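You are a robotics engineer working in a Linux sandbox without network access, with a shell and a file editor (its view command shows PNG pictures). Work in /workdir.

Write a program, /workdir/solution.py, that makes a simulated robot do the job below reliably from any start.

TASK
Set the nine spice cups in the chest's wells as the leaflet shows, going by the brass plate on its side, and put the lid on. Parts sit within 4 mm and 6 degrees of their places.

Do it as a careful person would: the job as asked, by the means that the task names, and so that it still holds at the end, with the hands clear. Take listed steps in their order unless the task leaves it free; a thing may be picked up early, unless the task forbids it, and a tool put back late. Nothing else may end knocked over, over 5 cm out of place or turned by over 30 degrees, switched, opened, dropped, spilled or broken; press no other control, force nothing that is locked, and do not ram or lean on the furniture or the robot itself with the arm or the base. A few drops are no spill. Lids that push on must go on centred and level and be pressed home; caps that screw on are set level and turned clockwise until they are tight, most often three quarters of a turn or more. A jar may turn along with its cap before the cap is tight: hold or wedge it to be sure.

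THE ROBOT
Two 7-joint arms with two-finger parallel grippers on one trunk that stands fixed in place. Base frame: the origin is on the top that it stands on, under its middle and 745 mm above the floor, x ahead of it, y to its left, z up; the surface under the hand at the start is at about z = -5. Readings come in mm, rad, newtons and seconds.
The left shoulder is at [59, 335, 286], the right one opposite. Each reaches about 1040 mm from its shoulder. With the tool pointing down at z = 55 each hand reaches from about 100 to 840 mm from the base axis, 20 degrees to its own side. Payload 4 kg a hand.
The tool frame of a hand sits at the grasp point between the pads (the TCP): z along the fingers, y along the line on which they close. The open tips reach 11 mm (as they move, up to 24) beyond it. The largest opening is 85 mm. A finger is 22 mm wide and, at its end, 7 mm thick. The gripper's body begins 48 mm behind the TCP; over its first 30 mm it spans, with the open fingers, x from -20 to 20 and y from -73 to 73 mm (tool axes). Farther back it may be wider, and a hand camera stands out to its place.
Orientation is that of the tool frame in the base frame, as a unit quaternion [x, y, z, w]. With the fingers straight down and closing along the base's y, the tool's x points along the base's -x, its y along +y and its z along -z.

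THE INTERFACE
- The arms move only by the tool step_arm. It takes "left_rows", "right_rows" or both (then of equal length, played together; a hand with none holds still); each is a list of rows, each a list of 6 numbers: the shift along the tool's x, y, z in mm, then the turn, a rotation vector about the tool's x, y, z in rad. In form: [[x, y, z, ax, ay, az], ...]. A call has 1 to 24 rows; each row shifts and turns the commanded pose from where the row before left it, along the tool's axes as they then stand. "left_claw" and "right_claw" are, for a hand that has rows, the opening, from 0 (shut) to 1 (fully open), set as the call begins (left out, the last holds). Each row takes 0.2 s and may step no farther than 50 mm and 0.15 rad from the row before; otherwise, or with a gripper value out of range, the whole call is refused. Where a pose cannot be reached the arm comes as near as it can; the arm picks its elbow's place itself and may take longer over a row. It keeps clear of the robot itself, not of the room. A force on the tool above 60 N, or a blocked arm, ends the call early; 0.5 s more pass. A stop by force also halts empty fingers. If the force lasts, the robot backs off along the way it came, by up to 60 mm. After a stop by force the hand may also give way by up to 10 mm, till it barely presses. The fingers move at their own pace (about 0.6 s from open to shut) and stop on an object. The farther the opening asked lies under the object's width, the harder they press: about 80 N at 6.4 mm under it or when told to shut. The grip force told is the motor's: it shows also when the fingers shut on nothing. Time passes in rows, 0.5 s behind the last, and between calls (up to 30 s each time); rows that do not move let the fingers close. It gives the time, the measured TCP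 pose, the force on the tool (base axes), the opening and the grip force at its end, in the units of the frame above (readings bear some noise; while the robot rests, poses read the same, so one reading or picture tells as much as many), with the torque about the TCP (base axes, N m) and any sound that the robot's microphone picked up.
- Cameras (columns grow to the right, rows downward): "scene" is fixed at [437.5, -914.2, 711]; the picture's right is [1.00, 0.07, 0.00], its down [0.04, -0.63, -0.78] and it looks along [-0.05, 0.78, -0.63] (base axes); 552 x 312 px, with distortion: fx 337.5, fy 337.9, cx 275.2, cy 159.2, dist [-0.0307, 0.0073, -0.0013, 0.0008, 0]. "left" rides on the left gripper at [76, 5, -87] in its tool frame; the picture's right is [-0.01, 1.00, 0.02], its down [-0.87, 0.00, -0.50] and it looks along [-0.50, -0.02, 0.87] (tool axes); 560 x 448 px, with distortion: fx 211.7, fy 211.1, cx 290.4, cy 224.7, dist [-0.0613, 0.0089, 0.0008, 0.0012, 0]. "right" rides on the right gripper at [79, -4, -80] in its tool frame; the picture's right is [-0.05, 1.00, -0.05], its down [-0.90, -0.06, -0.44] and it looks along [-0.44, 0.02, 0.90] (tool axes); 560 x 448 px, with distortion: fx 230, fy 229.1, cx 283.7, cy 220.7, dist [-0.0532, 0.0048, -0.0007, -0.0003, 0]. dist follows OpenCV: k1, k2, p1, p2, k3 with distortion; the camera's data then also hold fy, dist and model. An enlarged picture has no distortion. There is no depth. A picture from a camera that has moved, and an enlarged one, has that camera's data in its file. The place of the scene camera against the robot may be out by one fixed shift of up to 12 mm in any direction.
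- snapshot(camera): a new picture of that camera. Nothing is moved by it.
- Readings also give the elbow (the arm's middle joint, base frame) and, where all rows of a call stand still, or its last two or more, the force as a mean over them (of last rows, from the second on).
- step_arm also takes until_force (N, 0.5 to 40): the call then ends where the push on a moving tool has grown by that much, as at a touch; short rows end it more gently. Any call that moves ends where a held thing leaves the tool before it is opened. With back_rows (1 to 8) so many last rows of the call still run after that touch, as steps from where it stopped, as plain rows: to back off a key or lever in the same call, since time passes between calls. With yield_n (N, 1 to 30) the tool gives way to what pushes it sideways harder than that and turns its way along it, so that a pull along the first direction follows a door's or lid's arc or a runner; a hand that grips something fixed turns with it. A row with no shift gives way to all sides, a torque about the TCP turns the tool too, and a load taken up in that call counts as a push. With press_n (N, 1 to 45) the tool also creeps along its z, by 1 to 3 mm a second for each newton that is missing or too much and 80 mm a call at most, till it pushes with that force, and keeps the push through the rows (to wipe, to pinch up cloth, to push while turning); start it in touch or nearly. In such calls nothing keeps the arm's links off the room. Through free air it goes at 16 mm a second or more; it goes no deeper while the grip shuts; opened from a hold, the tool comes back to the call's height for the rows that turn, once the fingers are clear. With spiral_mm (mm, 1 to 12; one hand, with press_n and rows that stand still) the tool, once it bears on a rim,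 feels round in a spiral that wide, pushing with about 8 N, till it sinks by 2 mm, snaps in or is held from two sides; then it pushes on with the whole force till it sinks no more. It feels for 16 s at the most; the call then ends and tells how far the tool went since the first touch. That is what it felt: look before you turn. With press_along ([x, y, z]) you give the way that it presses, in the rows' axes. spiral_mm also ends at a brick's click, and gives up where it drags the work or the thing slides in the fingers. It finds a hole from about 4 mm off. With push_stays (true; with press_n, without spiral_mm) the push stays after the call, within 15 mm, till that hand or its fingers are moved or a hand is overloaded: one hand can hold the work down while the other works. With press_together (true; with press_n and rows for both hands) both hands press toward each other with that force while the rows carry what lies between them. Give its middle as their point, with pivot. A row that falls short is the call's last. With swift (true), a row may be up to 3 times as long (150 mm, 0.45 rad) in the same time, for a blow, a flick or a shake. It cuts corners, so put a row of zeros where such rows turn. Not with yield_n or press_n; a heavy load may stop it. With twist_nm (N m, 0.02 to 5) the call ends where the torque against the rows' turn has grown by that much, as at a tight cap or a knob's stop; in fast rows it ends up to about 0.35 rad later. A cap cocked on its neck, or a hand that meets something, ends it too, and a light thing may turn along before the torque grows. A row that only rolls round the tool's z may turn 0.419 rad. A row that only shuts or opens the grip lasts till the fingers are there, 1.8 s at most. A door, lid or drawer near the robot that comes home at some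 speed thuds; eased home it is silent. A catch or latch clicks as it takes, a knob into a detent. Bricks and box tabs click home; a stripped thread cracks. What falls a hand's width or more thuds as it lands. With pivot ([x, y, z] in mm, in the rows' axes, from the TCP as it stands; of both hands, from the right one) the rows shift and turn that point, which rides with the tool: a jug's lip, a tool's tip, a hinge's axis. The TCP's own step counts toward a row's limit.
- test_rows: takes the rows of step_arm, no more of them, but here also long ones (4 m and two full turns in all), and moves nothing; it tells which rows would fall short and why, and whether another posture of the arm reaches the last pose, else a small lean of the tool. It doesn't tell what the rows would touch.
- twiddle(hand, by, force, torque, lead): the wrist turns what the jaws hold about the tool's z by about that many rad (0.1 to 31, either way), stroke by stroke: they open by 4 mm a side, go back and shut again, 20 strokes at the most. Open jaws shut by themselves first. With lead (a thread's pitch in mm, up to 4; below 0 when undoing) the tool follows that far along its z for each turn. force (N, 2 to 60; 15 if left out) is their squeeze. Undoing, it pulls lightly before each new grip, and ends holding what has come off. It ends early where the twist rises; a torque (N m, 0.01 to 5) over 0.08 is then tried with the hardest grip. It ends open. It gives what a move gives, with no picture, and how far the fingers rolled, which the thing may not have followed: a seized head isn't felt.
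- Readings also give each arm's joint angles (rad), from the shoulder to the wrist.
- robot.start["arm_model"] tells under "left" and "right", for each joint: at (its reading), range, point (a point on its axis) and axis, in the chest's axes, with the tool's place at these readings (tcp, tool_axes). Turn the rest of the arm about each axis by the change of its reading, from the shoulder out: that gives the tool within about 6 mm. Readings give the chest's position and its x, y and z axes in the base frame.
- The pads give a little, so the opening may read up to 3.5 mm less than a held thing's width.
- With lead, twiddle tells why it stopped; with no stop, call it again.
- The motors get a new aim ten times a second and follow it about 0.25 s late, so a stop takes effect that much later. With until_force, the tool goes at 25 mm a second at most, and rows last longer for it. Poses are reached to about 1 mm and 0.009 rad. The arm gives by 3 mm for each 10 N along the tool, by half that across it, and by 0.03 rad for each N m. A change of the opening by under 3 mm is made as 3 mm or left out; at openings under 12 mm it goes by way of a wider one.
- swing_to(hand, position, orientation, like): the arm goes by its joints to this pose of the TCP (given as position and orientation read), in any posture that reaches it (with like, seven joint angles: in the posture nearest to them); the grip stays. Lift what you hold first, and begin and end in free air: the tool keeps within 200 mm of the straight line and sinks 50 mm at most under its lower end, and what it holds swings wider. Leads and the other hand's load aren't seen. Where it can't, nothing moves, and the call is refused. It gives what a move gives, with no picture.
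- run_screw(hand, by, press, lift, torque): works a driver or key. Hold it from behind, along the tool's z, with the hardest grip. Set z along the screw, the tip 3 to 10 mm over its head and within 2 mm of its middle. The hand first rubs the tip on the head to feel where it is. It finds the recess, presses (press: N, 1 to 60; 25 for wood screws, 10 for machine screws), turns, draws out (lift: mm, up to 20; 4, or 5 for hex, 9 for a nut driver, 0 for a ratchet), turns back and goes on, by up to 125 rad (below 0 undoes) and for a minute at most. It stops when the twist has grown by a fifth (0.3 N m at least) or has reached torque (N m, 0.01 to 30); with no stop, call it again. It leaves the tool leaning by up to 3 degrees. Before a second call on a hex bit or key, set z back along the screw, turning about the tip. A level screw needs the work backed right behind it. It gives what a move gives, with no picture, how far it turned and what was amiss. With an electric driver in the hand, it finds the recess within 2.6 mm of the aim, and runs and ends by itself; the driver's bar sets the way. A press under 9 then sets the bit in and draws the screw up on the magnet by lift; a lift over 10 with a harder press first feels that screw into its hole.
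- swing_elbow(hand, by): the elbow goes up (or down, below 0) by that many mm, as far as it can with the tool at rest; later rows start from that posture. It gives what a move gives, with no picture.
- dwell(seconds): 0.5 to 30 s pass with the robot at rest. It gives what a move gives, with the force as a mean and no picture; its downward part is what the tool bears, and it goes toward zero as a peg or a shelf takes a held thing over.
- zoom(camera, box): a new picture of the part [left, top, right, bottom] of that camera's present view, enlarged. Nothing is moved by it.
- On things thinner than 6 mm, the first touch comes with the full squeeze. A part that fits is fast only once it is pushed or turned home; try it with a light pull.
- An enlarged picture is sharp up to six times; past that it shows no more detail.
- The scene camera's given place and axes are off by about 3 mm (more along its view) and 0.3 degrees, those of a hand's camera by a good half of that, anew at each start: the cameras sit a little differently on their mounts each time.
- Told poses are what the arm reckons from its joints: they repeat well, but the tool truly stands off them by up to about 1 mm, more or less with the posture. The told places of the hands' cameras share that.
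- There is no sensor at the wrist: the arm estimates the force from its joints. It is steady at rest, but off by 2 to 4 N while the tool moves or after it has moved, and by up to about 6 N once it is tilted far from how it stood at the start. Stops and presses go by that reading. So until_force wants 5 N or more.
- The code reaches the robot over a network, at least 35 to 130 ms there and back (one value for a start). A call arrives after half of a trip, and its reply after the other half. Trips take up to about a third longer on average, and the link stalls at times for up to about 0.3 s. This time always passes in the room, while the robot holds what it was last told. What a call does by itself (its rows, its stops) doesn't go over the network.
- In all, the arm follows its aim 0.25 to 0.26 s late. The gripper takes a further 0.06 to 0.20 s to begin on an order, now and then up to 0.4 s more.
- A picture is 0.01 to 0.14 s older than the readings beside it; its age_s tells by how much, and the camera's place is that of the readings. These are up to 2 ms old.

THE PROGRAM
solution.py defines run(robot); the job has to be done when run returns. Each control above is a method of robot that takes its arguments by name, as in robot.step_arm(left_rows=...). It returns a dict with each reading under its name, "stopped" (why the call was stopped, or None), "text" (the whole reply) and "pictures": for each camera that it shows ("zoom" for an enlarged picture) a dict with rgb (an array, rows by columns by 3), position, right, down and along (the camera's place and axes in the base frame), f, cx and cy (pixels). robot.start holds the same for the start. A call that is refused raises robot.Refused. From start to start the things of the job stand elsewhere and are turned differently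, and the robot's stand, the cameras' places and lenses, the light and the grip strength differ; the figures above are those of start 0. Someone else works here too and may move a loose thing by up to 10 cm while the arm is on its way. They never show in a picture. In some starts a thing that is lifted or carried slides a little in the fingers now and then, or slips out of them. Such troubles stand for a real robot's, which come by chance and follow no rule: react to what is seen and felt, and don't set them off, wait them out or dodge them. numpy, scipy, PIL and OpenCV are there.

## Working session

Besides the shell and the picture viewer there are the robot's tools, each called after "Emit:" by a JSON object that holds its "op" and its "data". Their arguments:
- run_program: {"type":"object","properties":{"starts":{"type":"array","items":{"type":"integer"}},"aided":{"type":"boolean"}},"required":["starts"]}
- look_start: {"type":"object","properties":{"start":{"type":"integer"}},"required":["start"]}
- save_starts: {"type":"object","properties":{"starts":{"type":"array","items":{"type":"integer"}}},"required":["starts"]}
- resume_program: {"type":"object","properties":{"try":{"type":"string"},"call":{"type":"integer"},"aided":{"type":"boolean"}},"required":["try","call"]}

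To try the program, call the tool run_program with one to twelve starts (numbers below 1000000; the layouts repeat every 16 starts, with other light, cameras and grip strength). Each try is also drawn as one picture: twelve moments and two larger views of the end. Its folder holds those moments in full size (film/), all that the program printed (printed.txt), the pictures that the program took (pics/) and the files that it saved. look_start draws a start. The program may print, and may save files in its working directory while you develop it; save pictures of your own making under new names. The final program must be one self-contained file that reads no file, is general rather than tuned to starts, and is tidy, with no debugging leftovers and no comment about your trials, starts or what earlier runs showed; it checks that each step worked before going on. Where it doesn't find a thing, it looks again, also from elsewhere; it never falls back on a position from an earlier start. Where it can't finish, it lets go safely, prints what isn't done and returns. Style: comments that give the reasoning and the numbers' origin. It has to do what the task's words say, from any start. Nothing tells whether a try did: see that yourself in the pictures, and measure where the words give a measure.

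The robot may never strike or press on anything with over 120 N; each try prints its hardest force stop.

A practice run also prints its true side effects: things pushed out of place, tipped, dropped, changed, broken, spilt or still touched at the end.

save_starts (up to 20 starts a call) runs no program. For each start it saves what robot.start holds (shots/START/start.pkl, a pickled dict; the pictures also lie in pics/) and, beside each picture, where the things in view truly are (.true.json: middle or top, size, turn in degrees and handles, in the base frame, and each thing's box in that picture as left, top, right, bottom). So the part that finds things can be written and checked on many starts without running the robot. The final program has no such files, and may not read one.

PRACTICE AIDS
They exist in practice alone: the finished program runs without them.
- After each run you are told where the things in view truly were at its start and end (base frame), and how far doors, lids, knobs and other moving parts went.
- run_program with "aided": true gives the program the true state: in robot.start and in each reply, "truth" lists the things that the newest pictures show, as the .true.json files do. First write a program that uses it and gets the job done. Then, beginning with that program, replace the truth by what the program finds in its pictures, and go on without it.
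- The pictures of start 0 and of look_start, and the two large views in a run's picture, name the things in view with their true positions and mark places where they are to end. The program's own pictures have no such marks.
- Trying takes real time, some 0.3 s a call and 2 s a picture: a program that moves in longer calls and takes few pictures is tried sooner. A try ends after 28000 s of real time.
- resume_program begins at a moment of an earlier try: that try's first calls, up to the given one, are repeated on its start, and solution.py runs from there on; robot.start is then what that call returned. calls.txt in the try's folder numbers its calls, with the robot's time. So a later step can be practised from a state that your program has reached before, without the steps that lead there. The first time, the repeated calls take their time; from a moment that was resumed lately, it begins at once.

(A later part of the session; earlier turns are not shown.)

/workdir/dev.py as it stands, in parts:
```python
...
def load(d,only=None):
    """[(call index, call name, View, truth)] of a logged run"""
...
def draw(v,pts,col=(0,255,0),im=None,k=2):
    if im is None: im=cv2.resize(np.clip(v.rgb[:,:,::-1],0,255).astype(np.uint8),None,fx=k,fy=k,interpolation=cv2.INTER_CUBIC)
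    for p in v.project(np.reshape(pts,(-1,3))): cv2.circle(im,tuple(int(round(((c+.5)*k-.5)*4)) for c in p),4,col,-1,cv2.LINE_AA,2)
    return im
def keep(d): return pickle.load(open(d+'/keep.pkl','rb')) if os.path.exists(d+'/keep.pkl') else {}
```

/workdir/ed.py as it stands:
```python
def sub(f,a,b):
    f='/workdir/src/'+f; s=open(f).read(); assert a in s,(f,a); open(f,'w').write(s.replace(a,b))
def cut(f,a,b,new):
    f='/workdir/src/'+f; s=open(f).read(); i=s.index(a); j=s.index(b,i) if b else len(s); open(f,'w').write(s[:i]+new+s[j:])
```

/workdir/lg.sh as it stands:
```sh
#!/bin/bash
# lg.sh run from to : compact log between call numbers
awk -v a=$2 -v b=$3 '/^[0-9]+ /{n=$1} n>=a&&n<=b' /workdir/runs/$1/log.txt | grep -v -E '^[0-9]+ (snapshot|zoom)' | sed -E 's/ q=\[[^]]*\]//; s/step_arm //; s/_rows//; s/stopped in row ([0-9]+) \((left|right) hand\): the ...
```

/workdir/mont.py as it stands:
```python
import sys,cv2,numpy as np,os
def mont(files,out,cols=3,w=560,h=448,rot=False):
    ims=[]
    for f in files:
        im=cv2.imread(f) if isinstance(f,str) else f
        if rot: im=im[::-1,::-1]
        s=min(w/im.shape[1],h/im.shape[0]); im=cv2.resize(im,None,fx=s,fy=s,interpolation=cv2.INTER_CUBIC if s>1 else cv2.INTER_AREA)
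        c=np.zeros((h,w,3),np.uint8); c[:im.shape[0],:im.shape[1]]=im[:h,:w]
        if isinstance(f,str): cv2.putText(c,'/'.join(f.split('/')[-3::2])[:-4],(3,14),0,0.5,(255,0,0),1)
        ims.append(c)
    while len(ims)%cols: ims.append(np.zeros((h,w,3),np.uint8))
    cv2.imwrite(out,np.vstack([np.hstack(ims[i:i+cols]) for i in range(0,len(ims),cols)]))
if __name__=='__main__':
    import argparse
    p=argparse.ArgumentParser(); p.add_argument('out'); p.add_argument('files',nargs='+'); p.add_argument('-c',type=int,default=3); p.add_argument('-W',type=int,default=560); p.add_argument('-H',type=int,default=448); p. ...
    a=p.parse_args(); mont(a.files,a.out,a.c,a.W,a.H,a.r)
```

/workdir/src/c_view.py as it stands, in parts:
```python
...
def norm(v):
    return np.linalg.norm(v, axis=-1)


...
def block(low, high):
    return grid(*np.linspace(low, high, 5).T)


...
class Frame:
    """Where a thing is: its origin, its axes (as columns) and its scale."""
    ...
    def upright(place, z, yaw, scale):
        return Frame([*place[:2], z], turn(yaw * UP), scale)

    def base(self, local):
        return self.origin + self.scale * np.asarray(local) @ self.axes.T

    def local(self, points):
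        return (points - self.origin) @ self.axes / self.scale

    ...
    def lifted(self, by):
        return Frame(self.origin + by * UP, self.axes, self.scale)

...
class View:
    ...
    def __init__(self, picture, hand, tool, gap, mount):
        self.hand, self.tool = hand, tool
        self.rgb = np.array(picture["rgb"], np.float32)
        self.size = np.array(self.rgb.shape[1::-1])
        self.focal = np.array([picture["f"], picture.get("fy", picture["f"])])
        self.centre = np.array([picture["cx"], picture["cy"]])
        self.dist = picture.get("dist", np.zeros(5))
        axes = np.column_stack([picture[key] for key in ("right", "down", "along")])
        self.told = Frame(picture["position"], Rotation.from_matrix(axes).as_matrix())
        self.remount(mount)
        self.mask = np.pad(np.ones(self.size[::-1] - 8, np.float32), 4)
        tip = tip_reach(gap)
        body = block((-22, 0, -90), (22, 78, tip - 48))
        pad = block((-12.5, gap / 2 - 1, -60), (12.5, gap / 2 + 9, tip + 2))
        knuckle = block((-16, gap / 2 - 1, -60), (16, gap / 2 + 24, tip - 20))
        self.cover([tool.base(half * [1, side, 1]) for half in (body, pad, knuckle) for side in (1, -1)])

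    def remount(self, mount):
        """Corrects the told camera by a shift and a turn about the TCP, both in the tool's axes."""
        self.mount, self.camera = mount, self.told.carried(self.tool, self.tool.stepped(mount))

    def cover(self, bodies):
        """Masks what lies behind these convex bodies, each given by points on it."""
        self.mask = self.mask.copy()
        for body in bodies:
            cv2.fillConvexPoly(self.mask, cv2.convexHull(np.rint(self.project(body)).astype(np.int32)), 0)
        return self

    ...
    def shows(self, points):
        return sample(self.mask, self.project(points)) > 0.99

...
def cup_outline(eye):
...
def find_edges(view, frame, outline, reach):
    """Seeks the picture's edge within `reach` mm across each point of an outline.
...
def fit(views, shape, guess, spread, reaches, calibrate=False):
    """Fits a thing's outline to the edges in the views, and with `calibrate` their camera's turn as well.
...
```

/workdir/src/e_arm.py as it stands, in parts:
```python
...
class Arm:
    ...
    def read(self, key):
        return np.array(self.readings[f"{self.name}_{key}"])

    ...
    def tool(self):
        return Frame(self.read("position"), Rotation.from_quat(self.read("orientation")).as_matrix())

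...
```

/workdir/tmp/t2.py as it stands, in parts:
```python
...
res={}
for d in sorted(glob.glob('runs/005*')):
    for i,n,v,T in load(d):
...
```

View /workdir/tmp/m.png

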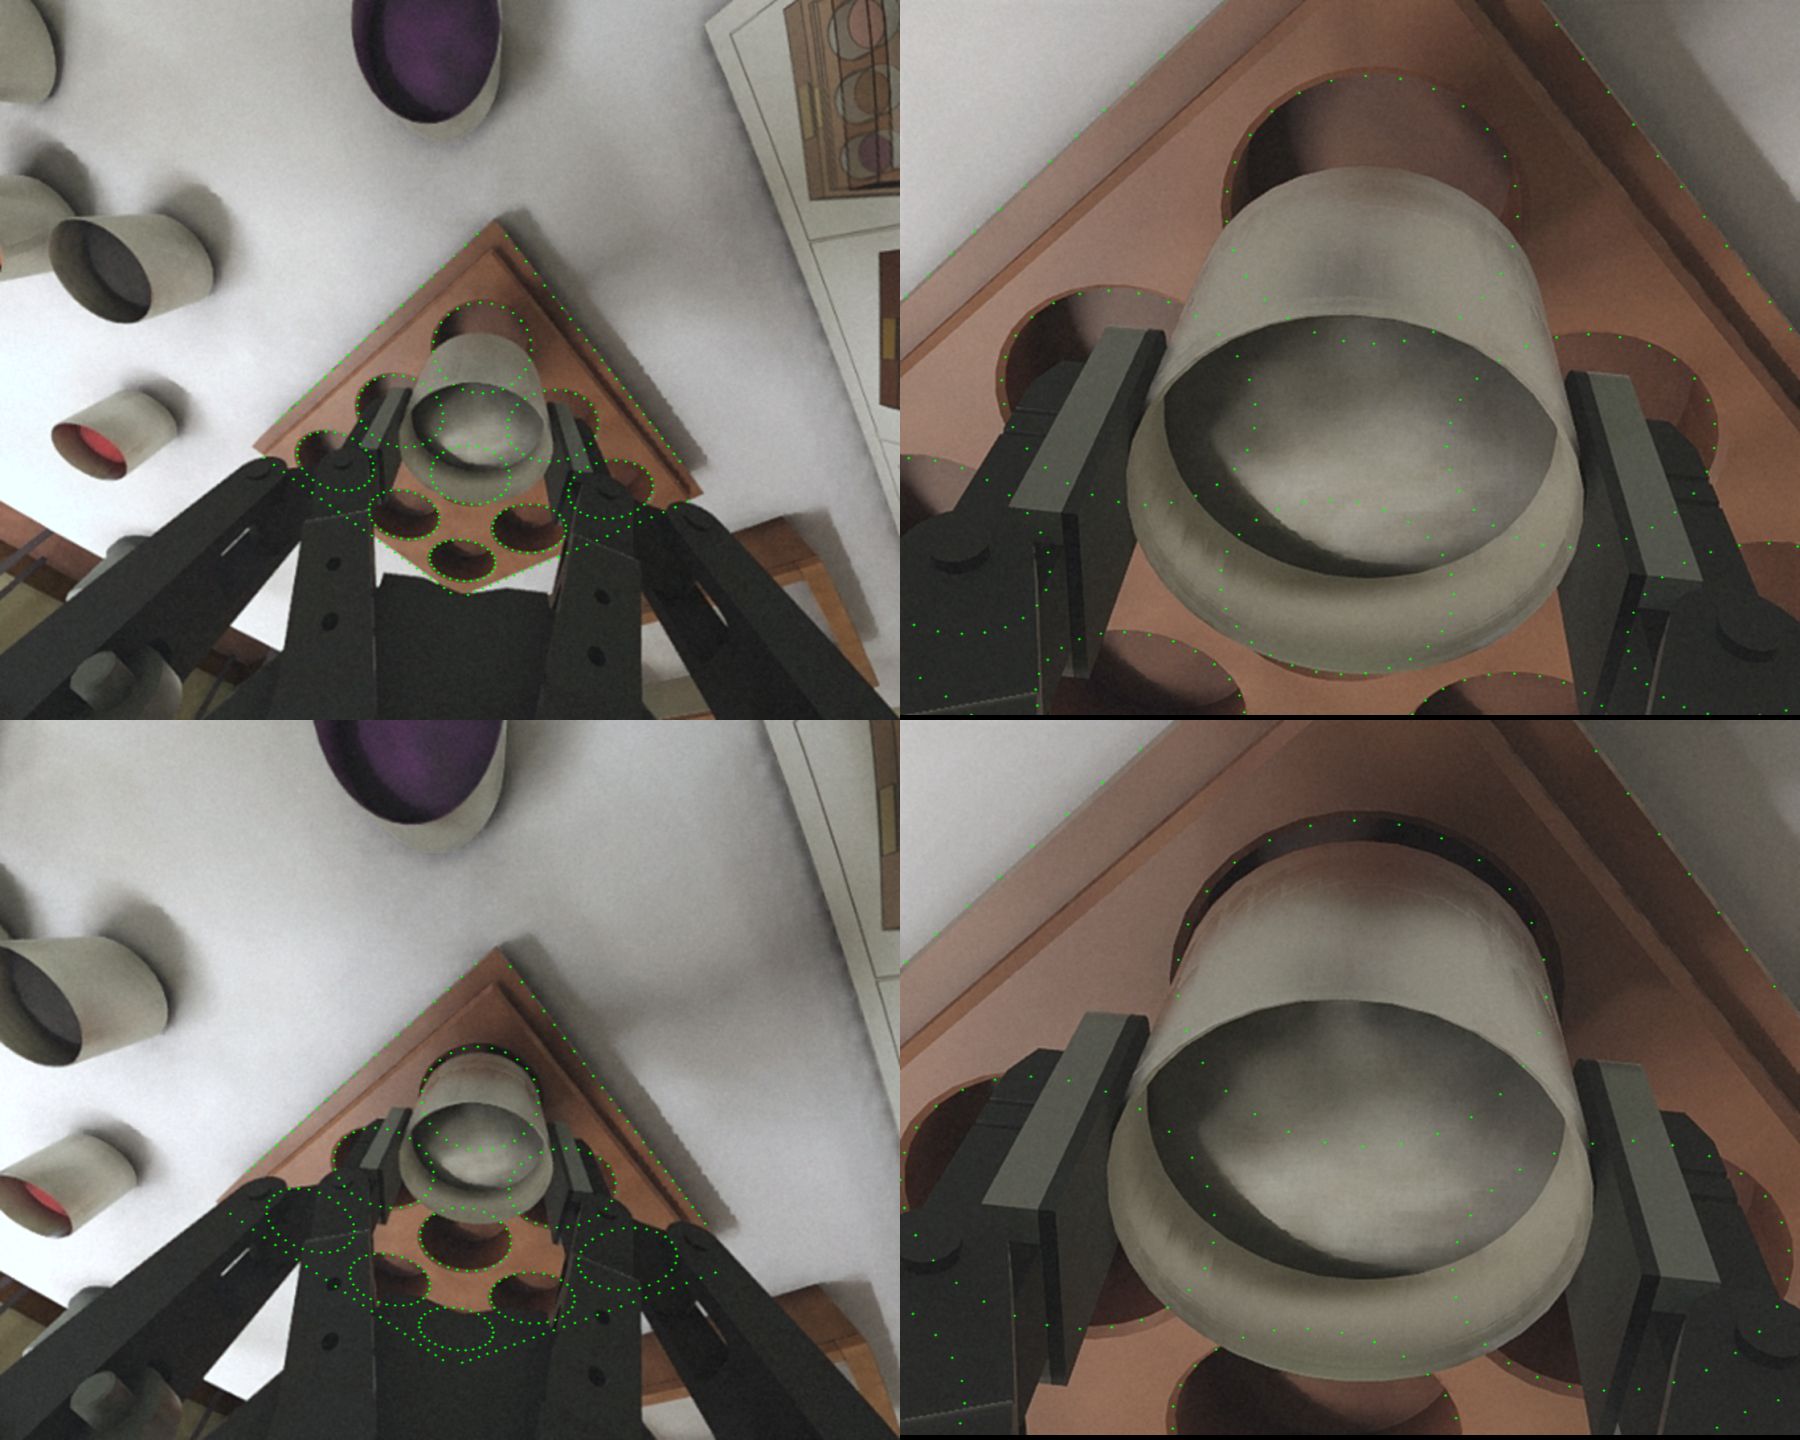

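```bash
cd /workdir && cat > errs.py <<'EOF'
import re,sys,numpy as np
np.set_printoptions(precision=1,suppress=True,linewidth=200)
for d in sys.argv[1:]:
    E={}; last=None; arm=''
    for l in open(d+'/log.txt'):
        m=re.match(r'\d+ snapshot \{camera: (\w)',l)
        if m: arm=m[1]
        m=re.match(r'# (hover|part|chest|lid) .* ([\d.]+)$',l)
        if m: last=m[1]; sh=float(m[2])
        m=re.match(r'#    err (\w+) (\[.*\])',l)
        if m: E.setdefault((last+('L' if m[1]=='lid' else ''),arm),[]).append(eval(m[2])+[sh])
    print(d)
    for k,v in sorted(E.items()):
        v=np.array(v); print('  ',*k,len(v),'mean',v.mean(0)[:3],'sd',v.std(0)[:3],'share',np.sort(v[:,3])[:3].round(2).tolist())
EOF
python3 errs.py runs/010_*
```

```text
runs/010_start10
   chest l 9 mean [-0.1 -0.  -1.8] sd [0.2 0.2 0.2] share [0.74, 0.8, 0.8]
   chest r 5 mean [ 0.5  0.  -1. ] sd [0.2 0.1 0.2] share [0.67, 0.7, 0.7]
   hover l 5 mean [ 27.4 -27.6  -1.4] sd [56.4 54.8  1.7] share [0.51, 0.91, 0.92]
   hover r 1 mean [ 0.6  0.5 -0.2] sd [0. 0. 0.] share [0.79]
   part l 9 mean [-0.9  0.2 -0.2] sd [0.3 0.3 0.2] share [0.9, 0.9, 0.91]
   part r 5 mean [ 1.8 -0.2 -1.8] sd [2.8 0.2 3.4] share [0.74, 0.76, 0.78]
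runs/010_start11
   chest l 31 mean [-0.7  0.3 -1.3] sd [1.  0.5 1.2] share [0.6, 0.7, 0.71]
   chest r 6 mean [0.9 0.8 0.8] sd [0.8 0.7 0.8] share [0.81, 0.84, 0.85]
   hover l 9 mean [ 0.3 -0.1  0.6] sd [0.4 0.2 0.2] share [0.76, 0.8, 0.81]
   hover r 1 mean [0.8 0.8 1.5] sd [0. 0. 0.] share [0.9]
   hoverL r 1 mean [ 0.5  0.9 -0.8] sd [0. 0. 0.] share [0.93]
   lidL r 1 mean [0.6 1.1 0.1] sd [0. 0. 0.] share [0.99]
   part l 31 mean [ 0.1 -0.1  0. ] sd [0.8 0.3 1.5] share [0.73, 0.78, 0.78]
   part r 3 mean [0.5 0.5 1.6] sd [0.1 0.4 0.2] share [0.93, 0.98, 0.98]
   partL r 3 mean [1.1 0.1 0.2] sd [0.4 0.1 0.1] share [0.99, 1.0, 1.0]
runs/010_start12
   chest l 54 mean [-0.6 -0.  -2. ] sd [1.1 0.4 1.7] share [0.65, 0.67, 0.69]
   chest r 3 mean [ 0.6  0.  -0.4] sd [0.1 0.  0.1] share [0.86, 0.86, 0.9]
   hover l 12 mean [-0.8 -0.3 -0.3] sd [0.4 0.5 0.2] share [0.85, 0.88, 0.88]
   hover r 2 mean [-0.2 -0.2  0. ] sd [0.2 0.2 0.1] share [0.93, 0.96]
   part l 54 mean [-0.5 -0.3  0.9] sd [0.5 0.6 3.5] share [0.76, 0.79, 0.85]
   part r 3 mean [-0.1  0.1  0.4] sd [0.3 0.2 0.2] share [0.85, 0.94, 0.95]
runs/010_start13
   chest l 21 mean [-0.7  0.  -1.4] sd [0.6 0.6 0.5] share [0.71, 0.72, 0.76]
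   chest r 9 mean [-0.5 -0.3 -0.9] sd [0.2 0.1 0.1] share [0.89, 0.91, 0.93]
   hover l 7 mean [-0.7  0.3 -1.1] sd [0.3 0.3 0.2] share [0.8, 0.88, 0.89]
   hover r 4 mean [-0.  -0.2 -0.5] sd [0.2 0.1 0.4] share [0.85, 0.89, 0.9]
   hoverL l 3 mean [ 0.1  1.  -3.2] sd [0.1 0.1 0. ] share [0.96, 0.96, 0.98]
   lidL l 1 mean [ 0.3  0.7 -3.6] sd [0. 0. 0.] share [0.91]
   lidL r 2 mean [-0.8  0.  -2.2] sd [0.3 0.3 0.2] share [1.0, 1.0]
   part l 18 mean [-0.2  0.5 -0.7] sd [0.4 0.3 0.3] share [0.8, 0.8, 0.81]
   part r 9 mean [-0.2  0.   0.4] sd [0.3 0.3 0.4] share [0.87, 0.88, 0.89]
   partL l 3 mean [-1.1  0.5 -2.3] sd [0.2 0.4 0.2] share [0.94, 0.96, 0.99]
```

```bash
cd /workdir && ./lg.sh 010_start10 163 190; echo; ./lg.sh 010_start11 133 156
```

```text
# part [[355.9,-26.8,56.7] yaw 30.8 lean 2.8] [-2.59,-0.01,-7.29] 0.81
#    err black [-3.0,-0.4,-7.2] yaw  tilt 1.0
# chest [[360.9,-91.0,-1.4] yaw -89.2 lean 0.0] [1.17,0.01,0.52] 0.75
#    err chest [0.9,0.0,-1.3] yaw -0.2 tilt 0.0
# height 52.06 shift [6.39,-0.76,-52.22]
165 {right: 1} t=205.5 p=[364.6,-26.4,107.9] F=[0.1,2.0,-1.1] g=49.9/35.6
      > black [364.0,-26.0,86.0] yaw -119.0 tilt 2
166 {right: 2,uf: 7.0} t=207.1 p=[364.2,-27.7,82.8] F=[0.3,0.4,0.0] g=49.9/35.9
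      > black [363.0,-27.0,61.0] yaw -119.0 tilt 2
# part [[363.8,-27.7,35.6] yaw 30.8 lean 2.0] [4.47,-0.46,3.34] 0.76
#    err black [0.1,-0.5,-4.3] yaw  tilt 2.0
# chest [[360.5,-91.1,-1.1] yaw -89.2 lean 0.0] [-0.36,-0.14,0.29] 0.77
#    err chest [0.5,-0.1,-1.1] yaw -0.2 tilt 0.0
# height 30.69 shift [-2.51,0.52,-30.73]
169 {right: 1} t=208.2 p=[361.6,-26.7,78.0] F=[0.3,-0.2,1.5] g=49.9/35.8
      > black [360.0,-26.0,56.0] yaw -119.0 tilt 4
170 {right: 1} t=209.2 p=[361.8,-27.9,77.3] F=[-0.3,-0.5,0.9] g=49.9/36.3
      > black [360.0,-27.0,55.0] yaw -119.0 tilt 5
171 {right: 1} t=210.0 p=[362.4,-26.7,77.3] F=[-0.9,0.0,0.5] g=49.9/35.9
      > black [361.0,-26.0,55.0] yaw -118.0 tilt 4
172 {right: 1} t=210.7 p=[361.6,-27.7,78.0] F=[-0.9,-0.2,0.2] g=49.9/35.6
173 {right: 10,uf: 7.0} t=213.3 p=[361.7,-26.6,50.4] F=[1.2,-0.6,3.1] g=49.9/35.6
      > black [360.0,-26.0,28.0] yaw -119.0 tilt 4
# depth [0.01,0.57,-1.66]
174 {right: 1} t=214.1 p=[361.0,-27.5,50.4] F=[1.7,-0.4,1.3] g=49.9/36.4
175 {right: 1,right_claw: 0.69} t=215.0 p=[361.0,-27.5,50.4] F=[1.3,-0.3,0.9] g=58.9/0.0
      > black [359.0,-27.0,27.0] yaw -120.0 tilt 0
176 {right: 1,uf: 7.0} t=215.8 p=[360.8,-27.5,48.1] F=[1.4,-0.5,1.0] g=58.9/0.1
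177 {right: 1} t=216.6 p=[361.4,-27.1,58.0] F=[1.2,-0.7,0.9] g=58.9/0.2
# part [[364.2,-27.7,6.4] yaw 30.7 lean 5.0] [5.47,-0.49,3.14] 0.74
#    err black [3.5,-0.1,0.4] yaw  tilt 0.0
# chest [[360.4,-90.8,-1.1] yaw -89.1 lean 0.0] [-0.10,0.31,0.06] 0.66
#    err chest [0.4,0.2,-1.0] yaw -0.1 tilt 0.0
# seated? [4.79,-1.18,1.42]
180 {right: 1,uf: 7.0} t=217.9 p=[361.2,-26.9,47.8] F=[1.4,-0.8,2.6] g=58.9/0.0
181 {right: 1} t=218.7 p=[361.0,-27.4,58.6] F=[0.7,-0.2,1.3] g=58.9/0.0
# part [[364.9,-27.5,6.8] yaw 30.7 lean 5.4] [0.70,0.18,0.35] 0.77
#    err black [4.0,-0.1,0.8] yaw  tilt 0.0
# chest [[360.3,-91.0,-1.1] yaw -89.1 lean 0.0] [-0.15,-0.20,-0.07] 0.69
#    err chest [0.3,-0.0,-1.1] yaw -0.1 tilt 0.0
# seated? [5.66,-0.79,1.85]
184 {right: 1,uf: 7.0} t=220.0 p=[360.8,-27.3,47.8] F=[-0.4,-0.4,2.6] g=58.9/0.2
185 {right: 1} t=220.8 p=[360.5,-28.0,57.8] F=[0.0,0.4,1.2] g=58.9/0.1
# part [[365.2,-27.5,7.4] yaw 30.7 lean 5.5] [0.25,-0.01,0.64] 0.78
#    err black [4.2,-0.0,1.4] yaw  tilt 0.0
# chest [[360.2,-90.9,-0.8] yaw -89.1 lean 0.0] [-0.09,0.12,0.35] 0.69
#    err chest [0.2,0.1,-0.7] yaw -0.1 tilt 0.0
# seated? [5.98,-0.93,2.15]
# SETBACK it does not sit right
188 {right: 4} t=222.6 p=[361.0,-27.6,128.9] F=[-0.8,0.6,-0.5] g=58.9/0.1
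189 {right: 14} t=226.1 p=[322.9,-549.1,297.9] F=[-0.8,0.7,1.8] g=58.9/0.0
190 {left: 6} t=228.7 p=[383.1,25.9,244.7] F=[0.0,2.3,0.9] g=58.4/0.0

# hover [[276.5,560.9,-2.5] yaw 0.0 lean 0.0] [-0.29,0.44,-0.18] 0.76
#    err black [0.5,-0.1,0.7] yaw  tilt 0.0
135 {left: 2} t=174.9 p=[276.3,561.9,75.0] F=[-1.8,0.7,-0.3] g=62.4/0.0
136 {left: 2,uf: 7.0} t=177.0 p=[276.1,560.2,39.6] F=[0.1,0.0,2.1] g=62.4/0.1
137 {left: 1,left_claw: 0.48} t=178.2 p=[275.8,560.2,39.7] F=[0.4,0.3,1.4] g=45.9/43.8
138 {left: 4} t=179.7 p=[276.6,560.8,101.8] F=[0.2,0.2,-0.9] g=45.9/44.7
      > black [277.0,561.0,78.0] yaw -155.0 tilt 0
139 {left: 19} t=185.3 p=[313.7,121.1,100.8] F=[-1.6,0.6,-0.2] g=45.9/43.4
      > black [314.0,121.0,80.0] yaw -161.0 tilt 0
# part [[312.3,120.6,56.0] yaw -2.2 lean 1.7] [-2.02,-0.96,-2.51] 0.79
#    err black [-2.3,-0.1,-4.7] yaw  tilt 0.0
# chest [[338.7,172.8,-3.3] yaw 65.5 lean 0.0] [-0.81,-1.19,-0.35] 0.76
#    err chest [-0.3,-0.2,-0.4] yaw 0.5 tilt 0.0
# height 53.80 shift [3.29,-1.97,-53.85]
142 {left: 1} t=186.7 p=[316.8,119.4,101.1] F=[-1.4,-0.2,0.1] g=45.9/43.1
      > black [317.0,120.0,80.0] yaw -161.0 tilt 2
143 {left: 2,uf: 7.0} t=188.4 p=[317.5,118.5,73.7] F=[-1.3,-0.2,-0.1] g=45.9/42.8
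      > black [317.0,119.0,53.0] yaw -161.0 tilt 2
# part [[313.4,119.1,26.5] yaw -1.7 lean 0.4] [-1.37,0.38,-2.51] 0.72
#    err black [-3.5,0.2,-6.2] yaw  tilt 2.0
# chest [[339.0,172.7,-3.7] yaw 65.4 lean 0.0] [0.26,-0.02,-0.40] 0.74
#    err chest [-0.0,-0.3,-0.8] yaw 0.4 tilt 0.0
# height 24.64 shift [0.98,-0.17,-24.63]
146 {left: 1} t=189.8 p=[318.9,118.5,72.6] F=[-1.9,0.4,0.6] g=45.9/43.2
      > black [319.0,119.0,51.0] yaw -161.0 tilt 2
147 {left: 1} t=190.7 p=[318.2,117.7,72.5] F=[-1.0,0.0,0.7] g=45.9/42.4
      > black [318.0,118.0,51.0] yaw -161.0 tilt 3
148 {left: 1} t=191.5 p=[318.2,119.2,72.7] F=[-1.7,-0.2,-1.1] g=45.9/42.8
      > black [318.0,120.0,52.0] yaw -161.0 tilt 2
149 {left: 1} t=192.3 p=[318.4,117.7,72.3] F=[-0.9,0.6,1.2] g=45.9/42.8
      > black [318.0,118.0,51.0] yaw -161.0 tilt 2
150 {left: 9,uf: 7.0} t=194.8 p=[318.7,118.5,47.8] F=[-0.5,0.0,1.0] g=45.9/42.9
      > chest [342.0,173.0,10.0] yaw 66.0 tilt 0
      > red [288.0,198.0,22.0] yaw 10.0 tilt 0
      > black [319.0,119.0,27.0] yaw -161.0 tilt 2
      > white [263.0,143.0,22.0] yaw 46.0 tilt 0
# depth [0.21,0.17,-1.26]
151 {left: 1} t=195.6 p=[318.7,118.6,48.4] F=[-0.3,-0.4,0.5] g=45.9/43.3
152 {left: 1,left_claw: 0.63} t=196.6 p=[318.9,118.4,48.4] F=[-1.3,-0.3,0.1] g=54.9/0.0
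      > black [318.0,119.0,22.0] yaw -161.0 tilt 0
153 {left: 1,uf: 7.0} t=197.4 p=[318.8,118.5,44.6] F=[-1.8,-0.1,0.5] g=54.9/0.1
154 {left: 1} t=198.3 p=[318.7,119.1,54.7] F=[-1.4,0.7,-0.7] g=54.9/0.1
# part [[318.7,118.9,3.2] yaw -2.3 lean 0.4] [3.72,-0.66,2.02] 0.84
#    err black [0.8,-0.1,0.5] yaw  tilt 0.0
# chest [[341.7,173.1,-3.7] yaw 66.1 lean 0.0] [2.66,0.37,-0.03] 0.85
#    err chest [-0.3,0.1,-0.9] yaw 0.1 tilt 0.0
# seated? [0.82,-0.44,1.38]
```

```bash
cd /workdir && cat >> dev.py <<'EOF'
import re
def measures(d,kinds=('part',)):
    """(kind, name, call index of the zoom) for each logged measurement"""
    out=[]
    for l in open(d+'/log.txt'):
        m=re.match(r'(\d+) ',l)
        if m: n=int(m[1])
        m=re.match(r'# (hover|part|chest|lid) ',l)
        if m: k=m[1]
        m=re.match(r'#    err (\w+) ',l)
        if m and k in kinds: out.append((k,m[1],n))
    return out
def true_cup(t,sc): return Frame.upright(t['centre'],t['centre'][2]-21*sc,0,sc)
EOF
cat > tmp/t.py <<'EOF'
from dev import *
ims=[]
for d,i in (('runs/010_start10',164),('runs/010_start10',179),('runs/010_start11',145),('runs/010_start12',None)):
    if i is None:
        os.system("grep -B12 'does not sit' "+d+"/log.txt | cut -c1-150"); i=[int(x) for x in re.findall(r'\n(\d+) zoom',open(d+'/log.txt').read().split('does not sit')[0])][-1]
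    sc=keep(d)['scale']; _,n,v,T=load(d,(i,i))[-1]
    k=[m for m in measures(d) if m[2]==i][0][1]
    f=true_cup(T[k],sc); o=cup_outline(f.local(v.camera.origin)); v.rgb=255*(v.rgb/255)**.7
    ims.append(draw(v,f.base(o[:,:3])))
mont.mont(ims,'tmp/m.png',2,800,640)
EOF
python3 - < tmp/t.py
```

```text
# chest [[359.1, -116.6, -7.8] yaw -91.5 lean 0.0] [0.168, -0.253, -0.25] 0.786
#    err chest [0.1, 0.4, -0.3] yaw 0.5 tilt 0.0
# seated? [-0.297, 0.011, 18.945]
574 step_arm {left_rows: 1, until_force: 7.0} t=633.1 p=[290.2,-180.4,43.7] F=[0.1,0.4,0.2] g=60.7/0.1 q=[1.2,0.9,0.1,1.4,-0.1,0.9,-0.3]
575 step_arm {left_rows: 1} t=633.9 p=[290.1,-180.6,53.2] F=[-0.2,1.8,-0.1] g=60.7/0.0 q=[1.2,0.8,0.1,1.4,-0.1,0.9,-0.3]
576 snapshot {camera: left}
577 zoom {camera: left, box: [205, 186, 387, 332]}
# part [[290.4, -180.9, 17.1] yaw -1.7 lean 9.9] [-0.3, 0.304, -0.214] 0.847
#    err purple [1.3, -2.3, 17.6] yaw  tilt 0.0
# chest [[359.0, -116.5, -7.9] yaw -91.5 lean 0.0] [-0.084, 0.069, -0.091] 0.814
#    err chest [-0.0, 0.5, -0.4] yaw 0.5 tilt 0.0
# seated? [-0.543, 0.278, 18.823]
# SETBACK it does not sit right
```

View /workdir/tmp/m.png

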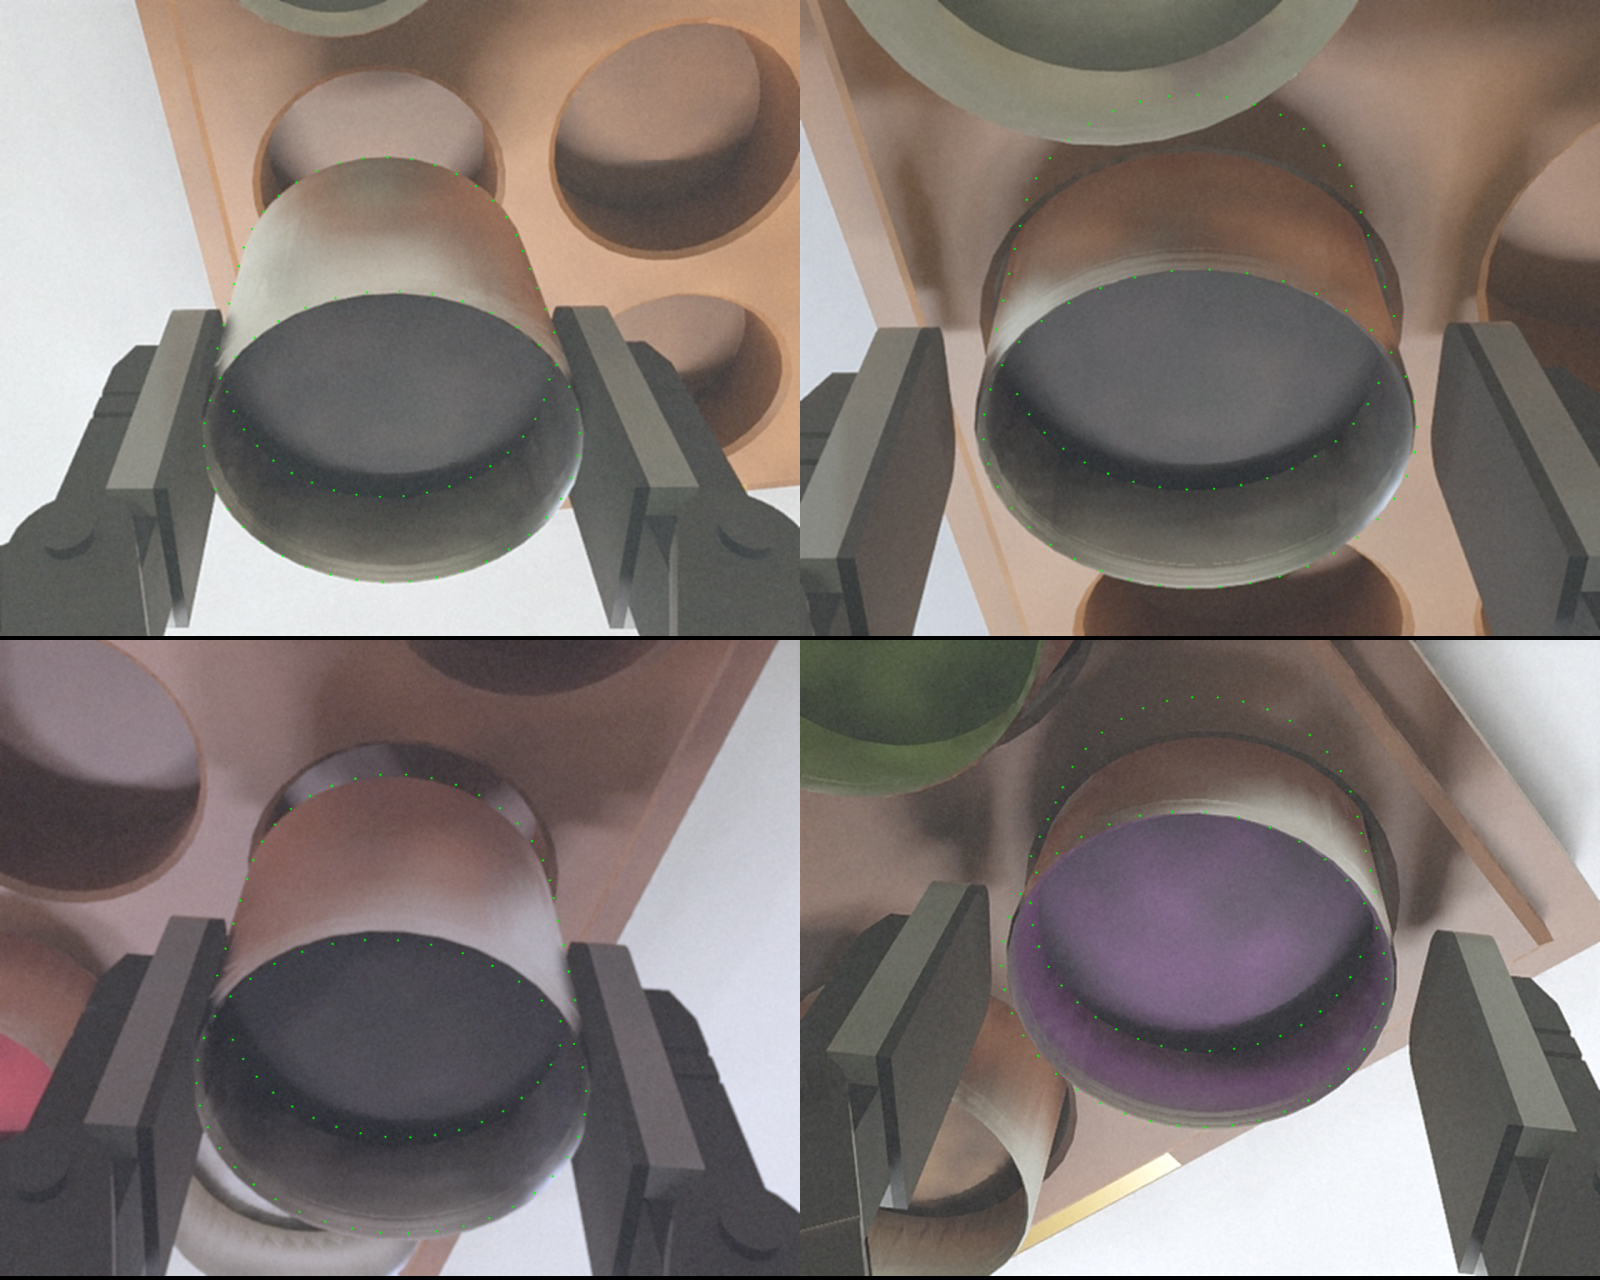

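```bash
cd /workdir && ./lg.sh 010_start12 556 572; cat > tmp/t.py <<'EOF'
from dev import *
d='runs/010_start12'; i=577
sc=keep(d)['scale']; L=load(d,(i,i))[-2:]; views=[x[2] for x in L]; T=L[-1][3]
g=true_cup(T['purple'],sc).lifted(17)
sh=lambda eye:(lambda o:o[g.base(o[:,:3])[:,2]>21])(cup_outline(eye))
f,s=fit(views,sh,g,[3,3,3,.04,.04,0,0],(5,2.5,1.2)); f,s=fit(views,sh,f,[3,3,3,.04,.04,0,0],(5,2.5,1.2)); print(f.origin,np.degrees(f.lean),s)
ims=[]
for v in views:
    o=sh(f.local(v.camera.origin)); o=o[v.shows(f.base(o[:,:3]))]; print(len(o), v.rgb.mean((0,1)))
    found,n,clear=find_edges(v,f,o,1.2)
    v.rgb*=(.6+.4*v.mask[...,None])
    im=draw(v,f.base(o[clear,:3])); im=draw(v,f.base(o[~clear,:3]),(0,0,255),im); ims.append(im)
mont.mont(ims,'tmp/m.png',2,900,720)
EOF
python3 - < tmp/t.py
```

```text
556 {left: 2,uf: 7.0} t=619.6 p=[290.8,-180.9,71.2] F=[-0.6,0.6,1.0] g=51.6/41.7
      > purple [292.0,-182.0,48.0] yaw -81.0 tilt 0
# part [[291.4,-181.6,26.8] yaw -1.0 lean 0.1] [0.68,0.01,-0.15] 0.92
#    err purple [-0.6,0.5,0.6] yaw  tilt 0.0
# chest [[359.0,-116.5,-7.9] yaw -91.3 lean 0.0] [0.09,0.22,-0.29] 0.79
#    err chest [0.0,0.5,-0.4] yaw 0.7 tilt 0.0
# height 28.49 shift [-0.18,0.10,-28.49]
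559 {left: 1} t=621.0 p=[291.1,-181.3,69.6] F=[-1.6,0.6,0.4] g=51.6/42.0
560 {left: 1} t=621.8 p=[290.9,-179.9,68.4] F=[-0.7,0.4,0.1] g=51.6/42.5
      > purple [292.0,-181.0,45.0] yaw -81.0 tilt 1
561 {left: 1} t=622.6 p=[290.2,-181.7,69.3] F=[-0.8,1.3,-0.9] g=51.6/42.5
      > purple [291.0,-183.0,46.0] yaw -82.0 tilt 1
562 {left: 1} t=623.4 p=[291.2,-180.8,68.8] F=[-1.3,1.5,-0.5] g=51.6/41.7
      > purple [292.0,-182.0,46.0] yaw -81.0 tilt 0
563 {left: 10,uf: 7.0} t=626.0 p=[291.0,-180.8,44.1] F=[-1.2,0.6,4.9] g=51.6/41.7
      > purple [292.0,-182.0,21.0] yaw -81.0 tilt 0
# depth [0.38,-0.00,1.39]
564 {left: 1} t=626.8 p=[291.0,-180.8,44.1] F=[-1.3,0.1,3.6] g=51.6/42.3
565 {left: 1,left_claw: 0.7} t=627.8 p=[290.1,-179.8,41.4] F=[-0.9,0.9,0.2] g=60.7/0.1
566 {left: 1,uf: 7.0} t=628.7 p=[290.2,-179.9,41.7] F=[-0.7,0.9,0.2] g=60.7/0.1
567 {left: 1} t=629.5 p=[290.2,-179.9,51.2] F=[-0.7,1.7,-2.2] g=60.7/0.0
# part [[290.2,-180.6,7.9] yaw -1.5 lean 5.2] [-1.46,0.82,8.19] 0.78
#    err purple [-0.3,-0.9,8.6] yaw  tilt 0.0
# chest [[358.9,-116.4,-7.6] yaw -91.5 lean 0.0] [-0.12,0.12,0.31] 0.76
#    err chest [-0.1,0.6,-0.1] yaw 0.5 tilt 0.0
# seated? [-0.63,0.43,9.28]
570 {left: 1,uf: 7.0} t=630.9 p=[290.3,-180.2,43.6] F=[-0.3,1.1,0.9] g=60.7/0.1
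571 {left: 1} t=631.7 p=[290.3,-180.2,53.6] F=[0.2,0.3,-1.2] g=60.5/0.0
[ 290.92 -181.07   16.2 ] 2.899960784968817 0.7272727272727273
33 [124.65 116.07 110.9 ]
33 [99.26 91.82 91.15]
```

View /workdir/tmp/m.png

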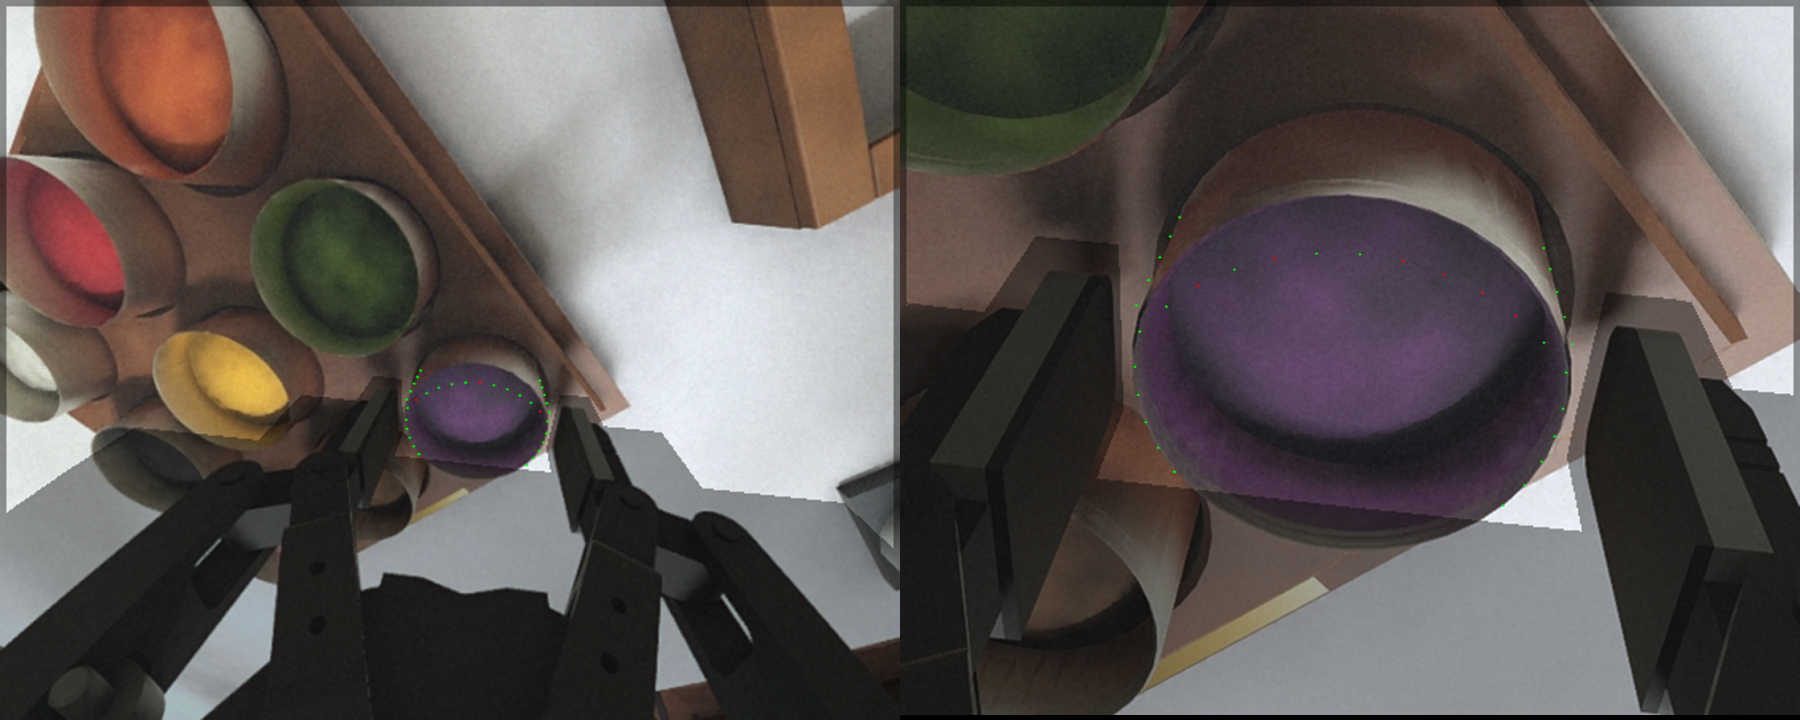

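```bash
cd /workdir && cat > tmp/t.py <<'EOF'
from ed import *
cut('c_view.py','''        body = block((-22, 0, -90)''','''    def remount''','''        pad = block((-12.5, gap / 2 - 0.5, -60), (11, gap / 2 + 9, tip + 2))
        knuckle = block((-15, gap / 2 + 6, -60), (15, gap / 2 + 20, tip - 20))
        links = np.r_[block((-21, gap / 2, tip - 45), (21, gap / 2 + 28, tip - 36)), block((-21, 11, -90), (21, 78, -62))]
        palm = block((-22, 0, -90), (22, 40, -52))
        self.cover([tool.base(half * [1, side, 1]) for half in (pad, knuckle, links, palm) for side in (1, -1)])

''')
from dev import *
ims=[]
for d,r in (('runs/010_start12',(576,576)),('runs/010_start10',(163,163)),('runs/010_start11',(8,9)),('runs/010_start11',(385,395)),('runs/010_start13',(355,362)),('runs/010_start13',(8,14))):
    L=[x for x in load(d,r) if x[1]=='snapshot']; v=L[-1][2]
    v.rgb[v.mask<.5]+=[70,0,0]; ims.append(draw(v,np.zeros((0,3))))
mont.mont(ims,'tmp/m.png',3,600,480)
for d in sorted(glob.glob('runs/010*'))+sorted(glob.glob('runs/005*')):
    out={}
    for i,n,v,T in load(d,(20,100)):
        s=norm(gaussian_filter1d(cv2.blur(v.rgb,(5,1)),0.8,axis=0,order=1))[v.mask>0]
        out.setdefault(v.hand[0]+n[0],[]).append(np.percentile(s,[30,50,75]))
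    print(d,{k:np.median(x,0).round(1).tolist() for k,x in out.items()})
EOF
python3 - < tmp/t.py
```

```text
runs/010_start10 {'ls': [1.3, 2.1, 3.8], 'rs': [1.1, 1.9, 4.7], 'rz': [1.0, 1.6, 3.3], 'lz': [1.1, 1.6, 2.6]}
runs/010_start11 {'rs': [0.9, 1.6, 4.2], 'ls': [1.0, 1.6, 2.8], 'lz': [0.8, 1.2, 1.9], 'rz': [0.7, 1.2, 2.8]}
runs/010_start12 {'ls': [0.8, 1.3, 2.5], 'rs': [1.0, 1.7, 4.1], 'rz': [0.8, 1.3, 2.4], 'lz': [0.7, 1.1, 1.9]}
runs/010_start13 {'rs': [0.9, 1.3, 2.5], 'ls': [0.6, 1.0, 2.4], 'rz': [0.8, 1.2, 2.1], 'lz': [0.4, 0.7, 1.2]}
runs/005_start0 {'ls': [0.8, 1.3, 2.6], 'lz': [0.7, 1.1, 1.8], 'rs': [0.7, 1.1, 2.4], 'rz': [0.6, 0.9, 1.5]}
runs/005_start2 {'rs': [0.4, 0.7, 1.6], 'rz': [0.3, 0.5, 1.0], 'ls': [1.0, 1.5, 2.9], 'lz': [0.8, 1.2, 2.1]}
runs/005_start3 {'ls': [0.8, 1.3, 2.5], 'lz': [0.7, 1.1, 1.9]}
runs/005_start5 {'rs': [0.5, 0.8, 1.7], 'rz': [0.5, 0.8, 1.4], 'ls': [0.5, 0.8, 2.0], 'lz': [0.4, 0.6, 1.2]}
runs/005_start6 {'rs': [1.1, 1.7, 3.0], 'rz': [0.9, 1.4, 2.4], 'ls': [0.4, 0.8, 1.9], 'lz': [0.4, 0.6, 1.2]}
runs/005_start7 {'ls': [1.0, 1.5, 2.6], 'lz': [0.9, 1.3, 2.2], 'rs': [0.5, 0.9, 2.2], 'rz': [0.4, 0.7, 1.5]}
runs/005_start8 {'ls': [0.6, 1.1, 2.2], 'lz': [0.5, 0.9, 1.6]}
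runs/005_start9 {'ls': [1.2, 1.9, 3.4], 'lz': [0.9, 1.3, 2.2], 'rs': [0.6, 1.2, 3.0], 'rz': [0.5, 0.9, 1.7]}
```

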